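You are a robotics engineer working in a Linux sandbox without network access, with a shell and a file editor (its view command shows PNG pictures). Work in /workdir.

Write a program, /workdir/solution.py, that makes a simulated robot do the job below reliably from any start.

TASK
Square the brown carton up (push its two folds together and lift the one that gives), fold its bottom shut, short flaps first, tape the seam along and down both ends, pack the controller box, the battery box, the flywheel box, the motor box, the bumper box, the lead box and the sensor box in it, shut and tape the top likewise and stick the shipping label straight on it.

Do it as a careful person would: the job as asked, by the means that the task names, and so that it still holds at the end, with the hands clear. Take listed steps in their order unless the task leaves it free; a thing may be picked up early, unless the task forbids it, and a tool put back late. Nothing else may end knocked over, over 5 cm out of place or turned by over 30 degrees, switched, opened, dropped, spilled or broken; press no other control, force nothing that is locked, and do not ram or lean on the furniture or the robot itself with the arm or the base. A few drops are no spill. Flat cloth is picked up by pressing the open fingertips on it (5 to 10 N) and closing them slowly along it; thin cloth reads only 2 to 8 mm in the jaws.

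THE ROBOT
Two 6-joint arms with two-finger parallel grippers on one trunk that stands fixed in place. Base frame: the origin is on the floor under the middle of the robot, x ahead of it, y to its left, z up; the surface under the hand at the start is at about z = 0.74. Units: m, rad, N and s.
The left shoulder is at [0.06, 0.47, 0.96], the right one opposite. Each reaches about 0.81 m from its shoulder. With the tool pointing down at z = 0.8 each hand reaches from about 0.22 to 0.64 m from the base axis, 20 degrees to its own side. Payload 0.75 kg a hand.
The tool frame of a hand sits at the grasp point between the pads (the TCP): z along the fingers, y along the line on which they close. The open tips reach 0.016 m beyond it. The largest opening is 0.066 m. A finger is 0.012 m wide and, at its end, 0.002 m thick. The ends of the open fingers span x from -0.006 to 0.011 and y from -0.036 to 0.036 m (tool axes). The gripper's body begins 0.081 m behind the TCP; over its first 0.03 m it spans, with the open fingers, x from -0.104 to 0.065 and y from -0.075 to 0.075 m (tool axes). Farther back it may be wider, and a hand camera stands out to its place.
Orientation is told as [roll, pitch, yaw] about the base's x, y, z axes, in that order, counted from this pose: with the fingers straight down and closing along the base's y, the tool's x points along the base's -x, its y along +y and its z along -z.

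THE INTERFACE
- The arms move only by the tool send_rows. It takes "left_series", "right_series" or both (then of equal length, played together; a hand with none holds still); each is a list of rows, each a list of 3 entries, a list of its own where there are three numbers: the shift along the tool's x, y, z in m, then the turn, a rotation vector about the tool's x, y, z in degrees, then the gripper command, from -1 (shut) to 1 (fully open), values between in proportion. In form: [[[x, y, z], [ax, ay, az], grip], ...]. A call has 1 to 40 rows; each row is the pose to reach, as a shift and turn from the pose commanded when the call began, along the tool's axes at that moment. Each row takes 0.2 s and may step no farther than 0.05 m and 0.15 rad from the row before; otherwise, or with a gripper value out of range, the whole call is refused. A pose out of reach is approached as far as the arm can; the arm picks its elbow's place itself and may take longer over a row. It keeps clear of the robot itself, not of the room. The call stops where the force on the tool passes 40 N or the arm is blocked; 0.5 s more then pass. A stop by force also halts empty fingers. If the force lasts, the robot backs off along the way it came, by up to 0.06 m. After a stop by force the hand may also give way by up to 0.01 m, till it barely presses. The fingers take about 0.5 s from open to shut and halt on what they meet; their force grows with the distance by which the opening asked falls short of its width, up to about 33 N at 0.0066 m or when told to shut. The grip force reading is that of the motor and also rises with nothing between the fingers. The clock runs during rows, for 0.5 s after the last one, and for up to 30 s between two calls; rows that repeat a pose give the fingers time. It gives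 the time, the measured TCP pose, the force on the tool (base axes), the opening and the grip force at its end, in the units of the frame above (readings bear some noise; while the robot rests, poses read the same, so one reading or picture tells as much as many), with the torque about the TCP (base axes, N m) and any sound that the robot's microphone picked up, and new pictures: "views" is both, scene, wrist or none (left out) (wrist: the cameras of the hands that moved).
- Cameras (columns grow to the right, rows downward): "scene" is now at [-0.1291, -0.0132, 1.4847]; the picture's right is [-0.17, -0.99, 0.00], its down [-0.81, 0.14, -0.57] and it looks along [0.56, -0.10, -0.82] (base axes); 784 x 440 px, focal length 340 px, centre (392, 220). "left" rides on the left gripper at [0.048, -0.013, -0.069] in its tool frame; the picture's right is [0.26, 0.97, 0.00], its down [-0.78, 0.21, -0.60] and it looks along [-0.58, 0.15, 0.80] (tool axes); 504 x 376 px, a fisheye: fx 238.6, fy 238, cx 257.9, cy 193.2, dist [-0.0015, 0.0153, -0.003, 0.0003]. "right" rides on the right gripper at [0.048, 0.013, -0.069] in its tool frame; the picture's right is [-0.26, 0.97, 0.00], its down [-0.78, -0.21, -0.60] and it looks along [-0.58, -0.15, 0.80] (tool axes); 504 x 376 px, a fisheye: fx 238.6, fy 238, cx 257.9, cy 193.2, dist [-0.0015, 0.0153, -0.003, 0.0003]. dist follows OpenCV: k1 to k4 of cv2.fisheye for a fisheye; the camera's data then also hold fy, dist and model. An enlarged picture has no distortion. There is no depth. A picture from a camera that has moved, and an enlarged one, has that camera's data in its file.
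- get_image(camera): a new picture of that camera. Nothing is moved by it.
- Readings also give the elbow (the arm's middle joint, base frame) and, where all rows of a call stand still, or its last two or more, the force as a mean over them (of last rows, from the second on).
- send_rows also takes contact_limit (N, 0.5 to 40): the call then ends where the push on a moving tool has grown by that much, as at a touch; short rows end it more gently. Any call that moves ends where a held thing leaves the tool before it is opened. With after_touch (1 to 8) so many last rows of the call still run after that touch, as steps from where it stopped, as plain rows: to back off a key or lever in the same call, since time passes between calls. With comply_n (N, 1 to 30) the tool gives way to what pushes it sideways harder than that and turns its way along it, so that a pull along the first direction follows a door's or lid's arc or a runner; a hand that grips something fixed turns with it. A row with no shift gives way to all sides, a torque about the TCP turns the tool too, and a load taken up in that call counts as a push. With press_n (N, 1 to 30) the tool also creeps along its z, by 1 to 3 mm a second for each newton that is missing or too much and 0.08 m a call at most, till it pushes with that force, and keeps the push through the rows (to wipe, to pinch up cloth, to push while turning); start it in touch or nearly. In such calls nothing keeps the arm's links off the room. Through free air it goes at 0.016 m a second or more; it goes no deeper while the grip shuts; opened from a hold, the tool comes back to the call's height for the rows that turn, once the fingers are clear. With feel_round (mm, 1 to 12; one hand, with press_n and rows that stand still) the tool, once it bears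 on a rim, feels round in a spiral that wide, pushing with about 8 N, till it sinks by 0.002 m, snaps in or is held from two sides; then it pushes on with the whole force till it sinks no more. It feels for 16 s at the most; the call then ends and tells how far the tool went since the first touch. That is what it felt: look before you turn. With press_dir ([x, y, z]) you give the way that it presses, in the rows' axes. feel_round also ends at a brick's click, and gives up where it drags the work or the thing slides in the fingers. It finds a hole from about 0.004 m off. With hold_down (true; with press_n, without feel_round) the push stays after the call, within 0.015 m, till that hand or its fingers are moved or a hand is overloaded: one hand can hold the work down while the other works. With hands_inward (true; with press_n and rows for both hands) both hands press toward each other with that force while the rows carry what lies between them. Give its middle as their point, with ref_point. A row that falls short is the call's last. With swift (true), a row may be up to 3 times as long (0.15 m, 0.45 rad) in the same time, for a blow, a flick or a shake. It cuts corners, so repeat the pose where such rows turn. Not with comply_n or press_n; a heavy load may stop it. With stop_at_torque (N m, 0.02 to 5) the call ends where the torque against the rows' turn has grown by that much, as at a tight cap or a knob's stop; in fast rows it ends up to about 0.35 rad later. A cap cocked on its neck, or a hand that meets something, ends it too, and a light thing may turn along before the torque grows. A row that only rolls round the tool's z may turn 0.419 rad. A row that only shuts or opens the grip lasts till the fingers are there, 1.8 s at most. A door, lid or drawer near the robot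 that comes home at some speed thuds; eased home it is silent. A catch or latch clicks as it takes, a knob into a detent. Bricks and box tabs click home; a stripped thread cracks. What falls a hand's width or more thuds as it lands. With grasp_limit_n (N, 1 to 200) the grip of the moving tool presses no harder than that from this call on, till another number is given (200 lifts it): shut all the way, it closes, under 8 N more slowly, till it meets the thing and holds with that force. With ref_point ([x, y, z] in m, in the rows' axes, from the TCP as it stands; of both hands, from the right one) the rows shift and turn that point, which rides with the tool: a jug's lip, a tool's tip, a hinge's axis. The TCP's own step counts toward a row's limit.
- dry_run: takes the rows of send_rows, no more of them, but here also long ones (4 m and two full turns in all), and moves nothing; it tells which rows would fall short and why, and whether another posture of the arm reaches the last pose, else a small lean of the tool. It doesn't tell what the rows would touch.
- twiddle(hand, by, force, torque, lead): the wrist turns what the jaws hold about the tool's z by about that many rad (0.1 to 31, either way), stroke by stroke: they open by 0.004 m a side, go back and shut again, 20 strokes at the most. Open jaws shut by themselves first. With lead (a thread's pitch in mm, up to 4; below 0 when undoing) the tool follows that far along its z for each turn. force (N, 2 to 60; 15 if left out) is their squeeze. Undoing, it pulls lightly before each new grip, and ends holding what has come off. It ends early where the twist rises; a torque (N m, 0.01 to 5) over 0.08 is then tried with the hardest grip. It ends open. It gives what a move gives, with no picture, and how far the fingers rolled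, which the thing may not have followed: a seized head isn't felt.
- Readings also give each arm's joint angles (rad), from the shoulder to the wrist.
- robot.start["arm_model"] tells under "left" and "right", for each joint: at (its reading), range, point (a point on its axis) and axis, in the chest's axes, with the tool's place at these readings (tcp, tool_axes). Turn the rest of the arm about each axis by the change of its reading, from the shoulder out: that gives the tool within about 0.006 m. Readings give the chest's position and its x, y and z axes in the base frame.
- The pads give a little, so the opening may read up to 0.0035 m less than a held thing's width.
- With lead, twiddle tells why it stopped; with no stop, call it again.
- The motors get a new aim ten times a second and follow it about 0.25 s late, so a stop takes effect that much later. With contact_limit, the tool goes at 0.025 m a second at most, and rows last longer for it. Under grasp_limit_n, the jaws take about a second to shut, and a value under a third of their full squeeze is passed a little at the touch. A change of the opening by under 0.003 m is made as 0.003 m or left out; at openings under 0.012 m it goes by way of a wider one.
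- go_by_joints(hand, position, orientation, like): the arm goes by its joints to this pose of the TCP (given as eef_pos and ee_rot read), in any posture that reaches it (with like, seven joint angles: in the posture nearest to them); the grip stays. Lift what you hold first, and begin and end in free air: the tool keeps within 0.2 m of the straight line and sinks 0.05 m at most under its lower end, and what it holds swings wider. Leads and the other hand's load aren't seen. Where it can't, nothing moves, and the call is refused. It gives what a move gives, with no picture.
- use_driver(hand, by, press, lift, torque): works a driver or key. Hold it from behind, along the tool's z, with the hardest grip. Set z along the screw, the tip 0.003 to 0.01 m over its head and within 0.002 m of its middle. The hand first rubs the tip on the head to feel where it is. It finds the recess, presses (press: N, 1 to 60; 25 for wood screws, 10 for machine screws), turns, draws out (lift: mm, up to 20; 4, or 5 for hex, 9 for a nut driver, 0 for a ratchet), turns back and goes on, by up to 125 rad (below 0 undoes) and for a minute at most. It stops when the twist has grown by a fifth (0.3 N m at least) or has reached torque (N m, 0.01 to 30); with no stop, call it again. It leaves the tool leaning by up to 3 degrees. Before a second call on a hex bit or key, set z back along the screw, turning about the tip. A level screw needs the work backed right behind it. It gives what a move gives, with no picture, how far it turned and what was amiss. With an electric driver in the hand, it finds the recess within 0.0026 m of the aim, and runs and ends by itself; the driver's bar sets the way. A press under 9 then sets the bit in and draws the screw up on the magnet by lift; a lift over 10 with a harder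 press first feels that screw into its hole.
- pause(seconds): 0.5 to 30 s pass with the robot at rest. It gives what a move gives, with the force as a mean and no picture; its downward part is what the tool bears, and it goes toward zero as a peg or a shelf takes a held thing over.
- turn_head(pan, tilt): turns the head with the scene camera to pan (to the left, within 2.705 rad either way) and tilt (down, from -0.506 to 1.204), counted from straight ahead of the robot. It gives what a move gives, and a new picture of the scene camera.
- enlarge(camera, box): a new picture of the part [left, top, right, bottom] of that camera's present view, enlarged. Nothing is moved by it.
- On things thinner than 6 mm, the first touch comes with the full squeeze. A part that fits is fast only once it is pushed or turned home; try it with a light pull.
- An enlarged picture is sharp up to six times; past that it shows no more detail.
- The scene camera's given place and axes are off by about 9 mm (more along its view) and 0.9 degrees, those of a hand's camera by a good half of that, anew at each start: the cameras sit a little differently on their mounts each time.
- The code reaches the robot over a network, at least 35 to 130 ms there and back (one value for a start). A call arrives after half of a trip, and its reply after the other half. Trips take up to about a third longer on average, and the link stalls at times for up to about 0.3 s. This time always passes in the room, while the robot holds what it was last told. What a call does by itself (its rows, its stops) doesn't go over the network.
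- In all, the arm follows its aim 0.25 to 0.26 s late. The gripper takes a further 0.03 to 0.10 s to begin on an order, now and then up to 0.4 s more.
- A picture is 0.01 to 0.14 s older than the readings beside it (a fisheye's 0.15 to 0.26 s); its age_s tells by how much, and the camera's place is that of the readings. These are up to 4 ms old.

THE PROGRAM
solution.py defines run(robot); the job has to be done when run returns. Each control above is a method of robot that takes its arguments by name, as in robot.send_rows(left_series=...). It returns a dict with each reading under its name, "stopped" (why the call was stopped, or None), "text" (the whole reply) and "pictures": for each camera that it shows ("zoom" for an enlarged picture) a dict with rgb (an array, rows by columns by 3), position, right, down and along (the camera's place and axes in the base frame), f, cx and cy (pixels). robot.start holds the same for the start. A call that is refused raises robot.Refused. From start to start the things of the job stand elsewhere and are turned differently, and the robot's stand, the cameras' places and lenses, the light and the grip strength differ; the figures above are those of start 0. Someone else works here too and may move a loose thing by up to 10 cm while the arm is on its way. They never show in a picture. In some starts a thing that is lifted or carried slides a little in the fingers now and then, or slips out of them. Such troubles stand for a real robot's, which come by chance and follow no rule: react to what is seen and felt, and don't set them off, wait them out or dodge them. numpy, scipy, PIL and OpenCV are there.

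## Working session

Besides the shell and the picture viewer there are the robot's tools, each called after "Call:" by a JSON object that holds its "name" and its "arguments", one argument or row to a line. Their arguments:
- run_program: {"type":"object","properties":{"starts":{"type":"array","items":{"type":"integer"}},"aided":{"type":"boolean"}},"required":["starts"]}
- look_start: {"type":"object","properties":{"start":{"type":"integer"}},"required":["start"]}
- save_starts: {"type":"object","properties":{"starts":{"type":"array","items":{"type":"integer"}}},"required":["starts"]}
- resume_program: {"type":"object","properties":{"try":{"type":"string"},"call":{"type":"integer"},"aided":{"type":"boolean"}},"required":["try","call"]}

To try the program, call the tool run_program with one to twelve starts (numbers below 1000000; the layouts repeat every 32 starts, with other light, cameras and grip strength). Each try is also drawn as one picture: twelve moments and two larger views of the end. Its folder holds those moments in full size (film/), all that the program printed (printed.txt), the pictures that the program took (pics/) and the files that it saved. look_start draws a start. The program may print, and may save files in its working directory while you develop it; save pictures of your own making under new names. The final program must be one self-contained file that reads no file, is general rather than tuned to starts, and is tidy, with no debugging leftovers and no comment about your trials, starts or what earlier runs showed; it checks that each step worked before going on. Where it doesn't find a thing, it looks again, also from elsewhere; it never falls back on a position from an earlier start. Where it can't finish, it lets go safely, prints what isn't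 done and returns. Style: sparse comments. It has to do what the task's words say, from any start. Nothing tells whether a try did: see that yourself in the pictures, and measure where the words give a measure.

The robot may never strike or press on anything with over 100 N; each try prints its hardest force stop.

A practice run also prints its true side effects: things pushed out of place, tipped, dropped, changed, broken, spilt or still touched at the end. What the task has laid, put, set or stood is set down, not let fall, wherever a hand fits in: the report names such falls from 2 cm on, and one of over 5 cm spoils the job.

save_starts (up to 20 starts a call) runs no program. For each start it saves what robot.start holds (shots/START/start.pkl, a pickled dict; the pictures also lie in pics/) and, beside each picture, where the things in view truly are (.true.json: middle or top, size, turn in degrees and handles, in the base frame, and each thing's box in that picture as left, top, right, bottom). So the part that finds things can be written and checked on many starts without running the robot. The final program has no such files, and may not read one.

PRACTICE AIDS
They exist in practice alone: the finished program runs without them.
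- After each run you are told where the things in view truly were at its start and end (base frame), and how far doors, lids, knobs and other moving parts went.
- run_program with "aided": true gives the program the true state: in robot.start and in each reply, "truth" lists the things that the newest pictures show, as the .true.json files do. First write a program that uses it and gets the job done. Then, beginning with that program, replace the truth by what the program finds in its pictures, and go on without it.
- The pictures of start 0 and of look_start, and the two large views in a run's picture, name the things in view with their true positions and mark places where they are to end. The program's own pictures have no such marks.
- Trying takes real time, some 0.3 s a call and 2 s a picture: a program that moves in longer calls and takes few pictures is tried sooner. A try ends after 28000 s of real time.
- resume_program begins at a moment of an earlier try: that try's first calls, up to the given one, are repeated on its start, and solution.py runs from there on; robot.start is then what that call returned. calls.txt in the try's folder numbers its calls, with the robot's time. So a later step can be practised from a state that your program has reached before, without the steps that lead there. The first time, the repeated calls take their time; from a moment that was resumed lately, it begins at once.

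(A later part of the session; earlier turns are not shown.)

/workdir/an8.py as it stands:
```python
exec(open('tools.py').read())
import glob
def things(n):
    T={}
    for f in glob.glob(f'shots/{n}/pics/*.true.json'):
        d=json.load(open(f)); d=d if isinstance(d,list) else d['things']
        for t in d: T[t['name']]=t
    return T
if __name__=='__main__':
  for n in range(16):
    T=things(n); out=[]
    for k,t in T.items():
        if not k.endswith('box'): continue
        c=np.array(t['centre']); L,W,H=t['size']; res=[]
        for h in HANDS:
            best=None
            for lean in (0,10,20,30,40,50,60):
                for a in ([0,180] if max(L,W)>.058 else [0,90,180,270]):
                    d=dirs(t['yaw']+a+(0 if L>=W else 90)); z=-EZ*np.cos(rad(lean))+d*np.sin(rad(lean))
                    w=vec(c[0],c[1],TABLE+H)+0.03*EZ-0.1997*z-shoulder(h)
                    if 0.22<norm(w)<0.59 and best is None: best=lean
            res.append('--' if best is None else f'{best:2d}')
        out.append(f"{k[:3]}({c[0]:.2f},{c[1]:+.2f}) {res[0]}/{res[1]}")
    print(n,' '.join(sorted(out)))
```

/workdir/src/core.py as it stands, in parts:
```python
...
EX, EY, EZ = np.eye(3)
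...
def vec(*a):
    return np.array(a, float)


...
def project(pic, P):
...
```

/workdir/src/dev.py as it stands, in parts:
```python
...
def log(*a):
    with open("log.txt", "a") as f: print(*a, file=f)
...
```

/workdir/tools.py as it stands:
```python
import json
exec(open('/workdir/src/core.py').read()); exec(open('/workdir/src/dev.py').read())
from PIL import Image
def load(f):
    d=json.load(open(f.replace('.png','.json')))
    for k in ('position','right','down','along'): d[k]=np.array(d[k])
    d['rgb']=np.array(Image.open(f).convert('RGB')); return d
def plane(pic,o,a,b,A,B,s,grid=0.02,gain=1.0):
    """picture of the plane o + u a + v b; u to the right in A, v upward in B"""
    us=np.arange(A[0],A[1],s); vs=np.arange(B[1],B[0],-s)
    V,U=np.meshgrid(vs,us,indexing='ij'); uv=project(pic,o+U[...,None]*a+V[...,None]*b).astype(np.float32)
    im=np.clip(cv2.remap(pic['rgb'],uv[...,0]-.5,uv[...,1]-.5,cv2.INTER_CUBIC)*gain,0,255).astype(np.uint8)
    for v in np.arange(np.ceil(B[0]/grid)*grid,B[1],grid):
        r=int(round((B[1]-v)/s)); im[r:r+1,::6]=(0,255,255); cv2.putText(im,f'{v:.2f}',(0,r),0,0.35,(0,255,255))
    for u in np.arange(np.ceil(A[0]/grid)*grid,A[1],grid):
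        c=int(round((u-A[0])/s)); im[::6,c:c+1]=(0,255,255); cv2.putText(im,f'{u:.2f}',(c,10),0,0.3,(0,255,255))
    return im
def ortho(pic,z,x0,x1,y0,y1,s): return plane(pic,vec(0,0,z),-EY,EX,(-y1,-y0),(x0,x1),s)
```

View /workdir/pics/m.png

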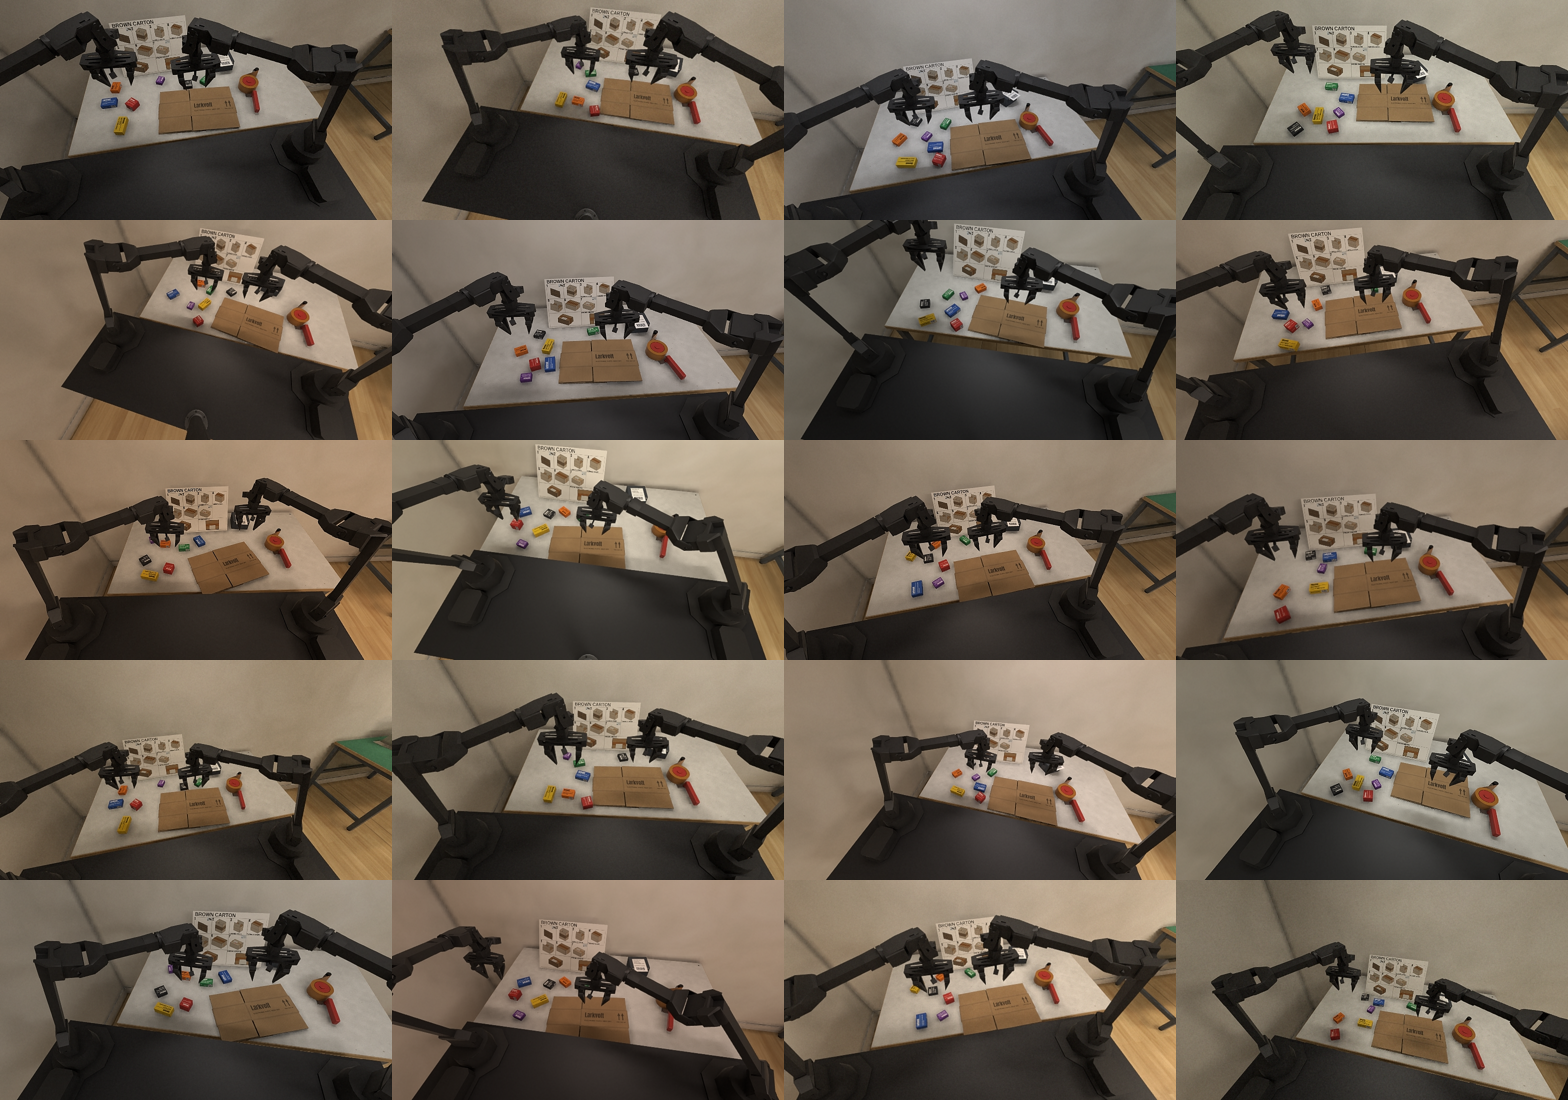

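```bash
cd /workdir
cat > an11.py <<'E'
exec(open('an8.py').read().split('if __name__')[0])
S=list(range(16))+list(range(32,40))+[72,73,74,75,108,109,110,111]
st={}
for n in S:
    pic=load(f'shots/{n}/pics/000_scene.png'); rgb=pic['rgb'].astype(float)+1
    P=np.array([(x,y,.74) for x in np.arange(.3,.65,.01) for y in np.arange(-.4,.4,.01)]); u=project(pic,P).astype(int); c=rgb[u[:,1],u[:,0]]
    c=c[c.min(1)>np.percentile(c.min(1),70)]; white=np.median(c,0); rel=rgb/white
    st.setdefault('white',[]).append(white)
    d=json.load(open(f'shots/{n}/pics/000_scene.true.json')); d=d if isinstance(d,list) else d['things']
    F=np.dstack([np.log(rel[...,0]/rel[...,1]),np.log(rel[...,1]/rel[...,2]),rel.max(2)])
    for t in d:
        if t['name'].endswith('box') or t['name'].endswith('back wall'):
            l,tp,r,b=[int(x) for x in t['box']]; f=F[tp:b,l:r].reshape(-1,3); s=np.hypot(f[:,0],f[:,1])
            f=f[f[:,2]<np.percentile(f[:,2],35)] if 'fly' in t['name'] else f[s>np.percentile(s,60)]
            st.setdefault(t['name'],[]).append(np.median(f,0))
for k,v in st.items(): v=np.array(v); print(k,len(v),np.median(v,0).round(2),np.percentile(v,5,axis=0).round(2),np.percentile(v,95,axis=0).round(2))
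E
python3 an11.py; python3 - <<'E'
exec(open('/workdir/an8.py').read().split('if __name__')[0])
ims=[]
for n in range(16):
    pic=load(f'/workdir/shots/{n}/pics/000_scene.png'); im=plane(pic,vec(0,0,.74),-EY,EX,(-.75,.75),(.1,.95),.004,grid=.1,gain=1.2); ims.append(im)
Image.fromarray(np.vstack([np.hstack(ims[i:i+4]) for i in range(0,16,4)])).save('/workdir/pics/m.png')
E
```

```text
Traceback (most recent call last):
  File "/workdir/an11.py", line 13, in <module>
    l,tp,r,b=[int(x) for x in t['box']]; f=F[tp:b,l:r].reshape(-1,3); s=np.hypot(f[:,0],f[:,1])
                              ~^^^^^^^
KeyError: 'box'
```

View /workdir/pics/m.png

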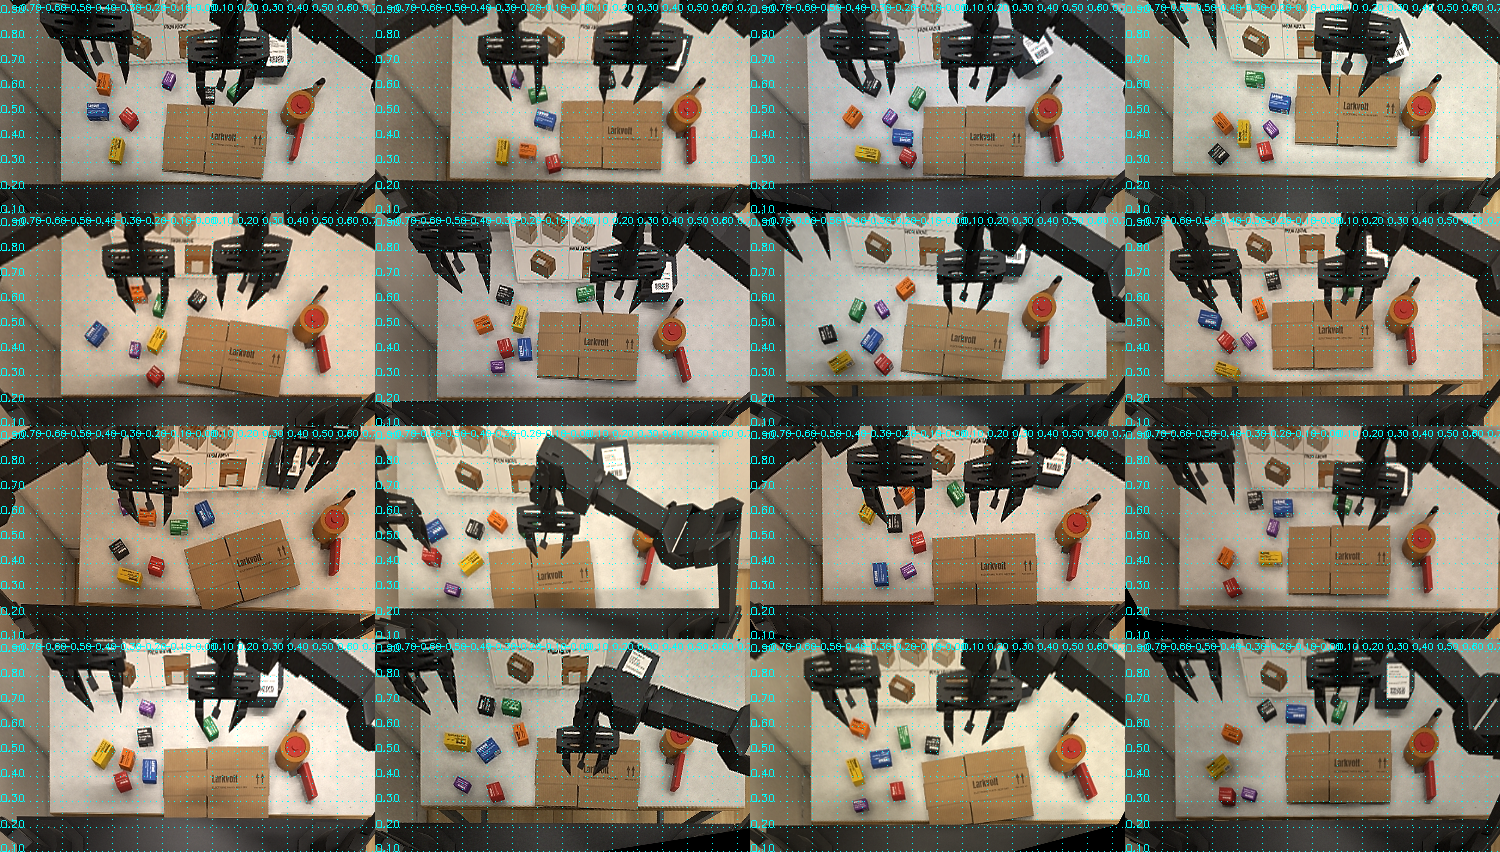

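```bash
cd /workdir && ls && cat src/core.py && cat mk.sh show.sh
```

```text
an1.py
an10.py
an11.py
an2.py
an3.py
an4.py
an5.py
an6.py
an7.py
an8.py
an9.py
exp
fake.py
mk.sh
mont.py
pics
runs
shots
show.sh
solution.py
src
start0
tools.py
import numpy as np
import cv2
from scipy.ndimage import gaussian_filter, map_coordinates
from scipy.optimize import least_squares
from scipy.spatial.transform import Rotation

HANDS = ("left", "right")
SIDE = {"left": -1.0, "right": 1.0}
TABLE = 0.74
TIP = 0.016
DOWN = np.diag([-1.0, 1.0, -1.0])
EX, EY, EZ = np.eye(3)
LIMITS = np.array([[-3.054, 3.054], [-1.815, 1.2217], [0.035, 3.106],
                   [-3.054, 3.054], [-1.832, 2.199], [-3.054, 3.054]])
rad = np.radians


class Failed(Exception):
    pass


def vec(*a):
    return np.array(a, float)


def norm(v):
    return float(np.linalg.norm(v))


def unit(v):
    return np.asarray(v, float) / norm(v)


def wrap(a, period=2 * np.pi):
    return (a + period / 2) % period - period / 2


def expm(v):
    return cv2.Rodrigues(np.array(v, float))[0]


def logm(R):
    return Rotation.from_matrix(R).as_rotvec()


def rot_y(a):
    c, s = np.cos(a), np.sin(a)
    return np.array([[c, 0, s], [0, 1, 0], [-s, 0, c]])


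def rot_z(a):
    c, s = np.cos(a), np.sin(a)
    return np.array([[c, -s, 0], [s, c, 0], [0, 0, 1]])


def frame(z, x=None, y=None):
    """Axes with the given z and, as nearly as can be, the given x or y."""
    z = unit(z)
    x = np.cross(y, z) if x is None else np.asarray(x, float)
    x = unit(x - z * (x @ z))
    return np.column_stack([x, np.cross(z, x), z])


def blend(a, b, t):
    return a[0] + (b[0] - a[0]) * t, a[1] @ expm(logm(a[1].T @ b[1]) * t)


# ---------------------------------------------------------------- kinematics

def shoulder(h):
    return vec(0.06, -0.47 * SIDE[h], 0.96)


def fk(h, q):
    """TCP, tool axes, elbow and wrist centre at the joint angles q."""
    s = SIDE[h]
    A = rot_z(s * q[0])
    elbow = shoulder(h) + A @ rot_y(q[1]) @ vec(0.06, 0, 0.3)
    B = A @ rot_y(q[1] + q[2])
    wrist = elbow + 0.3 * B[:, 2]
    R = B @ rot_z(s * q[3]) @ rot_y(q[4]) @ rot_z(s * q[5])
    return wrist + 0.1997 * R[:, 2], R, elbow, wrist


def ik(h, p, R):
    s = SIDE[h]
    d = p - 0.1997 * R[:, 2] - shoulder(h)
    upper, fore, crank = np.hypot(0.06, 0.3), 0.3, np.arctan(0.2)
    c = (d @ d - upper ** 2 - fore ** 2) / (2 * upper * fore)
    if abs(c) > 1:
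        return []
    bend, heading = np.arccos(c), np.arctan2(d[1], d[0])
    lean = (np.arctan2(np.hypot(d[0], d[1]), d[2]) - crank
            - np.arctan2(fore * np.sin(bend), upper + fore * np.cos(bend)))
    M = (rot_z(heading) @ rot_y(lean + bend + crank)).T @ R
    a, b, g = np.arctan2(M[1, 2], M[0, 2]), np.arccos(np.clip(M[2, 2], -1, 1)), np.arctan2(M[2, 1], -M[2, 0])
    arm = (s * heading, lean, bend + crank)
    return [vec(*arm, s * a, b, s * g), vec(*arm, wrap(s * a + np.pi), -b, wrap(s * g + np.pi))]


def margin(q):
    return float(np.min(np.minimum(q - LIMITS[:, 0], LIMITS[:, 1] - q)))


def jacobian(h, q):
    p, R, elbow, wrist = fk(h, q)
    s = SIDE[h]
    pitch = rot_z(s * q[0]) @ EY
    fore = unit(wrist - elbow)
    axes = [s * EZ, pitch, pitch, s * fore, expm(fore * s * q[3]) @ pitch, s * R[:, 2]]
    points = [shoulder(h), shoulder(h), elbow, wrist, wrist, wrist]
    return np.array([np.r_[np.cross(a, p - o), a] for a, o in zip(axes, points)]).T


def shoulder_load(h, q):
    p, R, elbow, wrist = fk(h, q)
    out = rot_z(SIDE[h] * q[0]) @ EX
    reach = [(x - shoulder(h)) @ out for x in (elbow, wrist, wrist + 0.08 * R[:, 2])]
    return 9.81 * (0.93 * reach[0] + 0.45 * reach[1] + 0.8 * reach[2])


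class Arm:
    """One arm: its calibration, and the model of its friction that turns wanted angles into commands."""

    def __init__(self, name, q):
        self.name = name
        self.offset = np.zeros(6)
        self.base = np.zeros(3)
        self.mount = np.zeros(6)
        self.want = q.copy()
        self.sent = q.copy()
        self.way = np.zeros(6)
        self.trim = np.zeros(6)
        self.grip = 1.0

    def pose(self, q):
        p, R = fk(self.name, q + self.offset)[:2]
        return p + self.base, R

    def solutions(self, pose):
        return [q - self.offset for q in ik(self.name, pose[0] - self.base, pose[1])]

    def solve(self, pose, near):
        found = self.solutions(pose)
        if not found:
            return None
        found = [near + wrap(q - near) for q in found]
        return min(found, key=lambda q: np.abs(q - near).sum())

    def command(self, q):
        self.way = np.clip(self.way + (q - self.want) / 0.004, -1, 1)
        self.want = q.copy()
        load = shoulder_load(self.name, q)
        friction = vec(0.0035, 0.004 + 0.002 * abs(load), 0.009, 0.007, 0.0045, 0.005)
        sag = vec(0, 0.0033 * load, 0.004, 0, 0.001, 0)
        return np.clip(q + friction * self.way - sag + self.trim, LIMITS[:, 0] + 0.004, LIMITS[:, 1] - 0.004)


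class Rig:
    """Moves the arms in true (calibrated) coordinates."""

    def __init__(self, robot):
        self.robot = robot
        self.last = robot.start
        self.arm = {h: Arm(h, self.joints(h)) for h in HANDS}

    def joints(self, h):
        return np.array(self.last[h + "_joint angles"], float)[[0, 1, 3, 4, 5, 6]]

    def pose(self, h):
        return self.arm[h].pose(self.joints(h))

    def aim(self, h):
        return self.arm[h].pose(self.arm[h].want)

    def width(self, h):
        return self.last[h + "_grip_width"]

    def force(self, h):
        return np.array(self.last[h + "_force"], float)

    def play(self, tracks, **options):
        """Sends rows; tracks gives for each hand a list of (joint angles, grip). False if the robot stopped."""
        rows = {h: [] for h in tracks}
        before = {h: self.arm[h].sent for h in tracks}
        for step in zip(*tracks.values()):
            after = {h: self.arm[h].command(q) for h, (q, _) in zip(tracks, step)}
            parts = max(self.steps(h, before[h], after[h], 0.045, 0.135, 1) for h in tracks)
            for h, (q, grip) in zip(tracks, step):
                rows[h] += [(before[h] + (after[h] - before[h]) * k / parts, grip) for k in range(1, parts + 1)]
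            before = after
        for i in range(0, len(next(iter(rows.values()))), 40):
            series = {}
            for h in tracks:
                p0, R0 = fk(h, self.arm[h].sent)[:2]
                series[h + "_series"] = []
                for q, grip in rows[h][i:i + 40]:
                    p, R = fk(h, q)[:2]
                    series[h + "_series"].append([(R0.T @ (p - p0)).tolist(),
                                                  np.degrees(logm(R0.T @ R)).tolist(), float(grip)])
                    self.arm[h].sent, self.arm[h].grip = q, grip
            self.last = self.robot.send_rows(**series, **options)
            if self.last["stopped"]:
                for h in tracks:
                    arm = self.arm[h]
                    arm.want, arm.way, arm.trim = self.joints(h), np.zeros(6), np.zeros(6)
                    arm.sent = arm.want.copy()
                return False
        return True

    @staticmethod
    def steps(h, qa, qb, shift, turn, samples=12):
        poses = [fk(h, qa + (qb - qa) * k / samples) for k in range(samples + 1)]
        worst = max(max(norm(a[0] - b[0]) / shift, norm(logm(a[1].T @ b[1])) / turn) for a, b in zip(poses, poses[1:]))
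        return max(1, int(np.ceil(samples * worst)))

    def swing(self, shift=0.035, turn=0.11, **goals):
        """Straight in the joints to these angles."""
        n = max(self.steps(h, self.arm[h].want, q, shift, turn) for h, q in goals.items()) + 2
        ease = [t - np.sin(2 * np.pi * t) / (4 * np.pi) for t in np.arange(1, n + 1) / n]
        return self.play({h: [(self.arm[h].want + (q - self.arm[h].want) * t, self.arm[h].grip) for t in ease]
                          for h, q in goals.items()})

    def move(self, left=None, right=None, shift=0.02, turn=0.08, **options):
        """Straight lines through poses (p, R) or (p, R, grip); lists of equal length run together."""
        paths = {h: w if isinstance(w, list) else [w] for h, w in zip(HANDS, (left, right)) if w is not None}
        at = {h: self.aim(h) for h in paths}
        state = {h: (self.arm[h].want, self.arm[h].grip) for h in paths}
        tracks = {h: [] for h in paths}
        for leg in zip(*paths.values()):
            n = max(max(norm(to[0] - at[h][0]) / shift, norm(logm(at[h][1].T @ to[1])) / turn) for h, to in zip(paths, leg))
            n = max(1, int(np.ceil(n)))
            for h, to in zip(paths, leg):
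                q, grip = state[h]
                goal = to[2] if len(to) > 2 else grip
                for k in range(1, n + 1):
                    q = self.arm[h].solve(blend(at[h], to, k / n), q)
                    if q is None or margin(q) < 0:
                        raise Failed(f"the {h} hand cannot reach {np.round(to[0], 3)}")
                    tracks[h].append((q, grip + (goal - grip) * k / n))
                at[h], state[h] = to[:2], (q, goal)
        return self.play(tracks, **options)

    def hold(self, rows=1, **grips):
        return self.play({h: [(self.arm[h].want, g)] * rows for h, g in grips.items()})

    def settle(self, *hands, within=0.0012, tries=4):
        """In free air: trims the command until the readings are where they should be."""
        for _ in range(tries):
            off = [h for h in hands if norm(self.pose(h)[0] - self.aim(h)[0]) > within
                   or norm(logm(self.pose(h)[1].T @ self.aim(h)[1])) > 0.012]
            if not off:
                return
            for h in off:
                arm = self.arm[h]
                error = arm.want - self.joints(h)
                back = (error * arm.way < 0) & (np.abs(error) > 0.002)
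                arm.trim = np.clip(arm.trim + np.where(back, 0.0, error), -0.08, 0.08)
                arm.way = np.where(back, arm.way + np.sign(error) * 1.2, arm.way)
            self.hold(**{h: self.arm[h].grip for h in off})


# ---------------------------------------------------------------- cameras

def project(pic, P):
    d = np.asarray(P, float) - pic["position"]
    x, y, z = d @ pic["right"], d @ pic["down"], d @ pic["along"]
    if pic.get("model") == "fisheye":
        r = np.hypot(x, y) + 1e-12
        t, k = np.arctan2(r, z), pic["dist"]
        t = t * (1 + k[0] * t ** 2 + k[1] * t ** 4 + k[2] * t ** 6 + k[3] * t ** 8)
        return np.stack([pic["cx"] + pic["f"] * t * x / r, pic["cy"] + pic["fy"] * t * y / r], -1)
    return np.stack([pic["cx"] + pic["f"] * x / z, pic["cy"] + pic["f"] * y / z], -1)
#!/bin/bash
cd /workdir; cat src/core.py src/dev.py "$@" > solution.py
if [ -n "$RESUME" ]; then python3 -c "
import pickle;b=open('$RESUME','rb').read();open('solution.py','a').write('\nSTATE = %r\n'%b);print('resume at call',pickle.loads(b)['n'])"; fi
python3 fake.py
#!/bin/bash
# show.sh [cols w] : montage of the zooms of the last run + log
cd /workdir; R=${RUN:-$(ls -dt runs/* | head -1)}; echo $R; cat $R/log.txt 2>/dev/null | cut -c1-220 | tail -${N:-60}; python3 mont.py pics/m.png ${1:-3} ${2:-520} $(ls $R/pics/*.png | grep -v '/000_' | grep -v scene | tail -${M:-12})
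```

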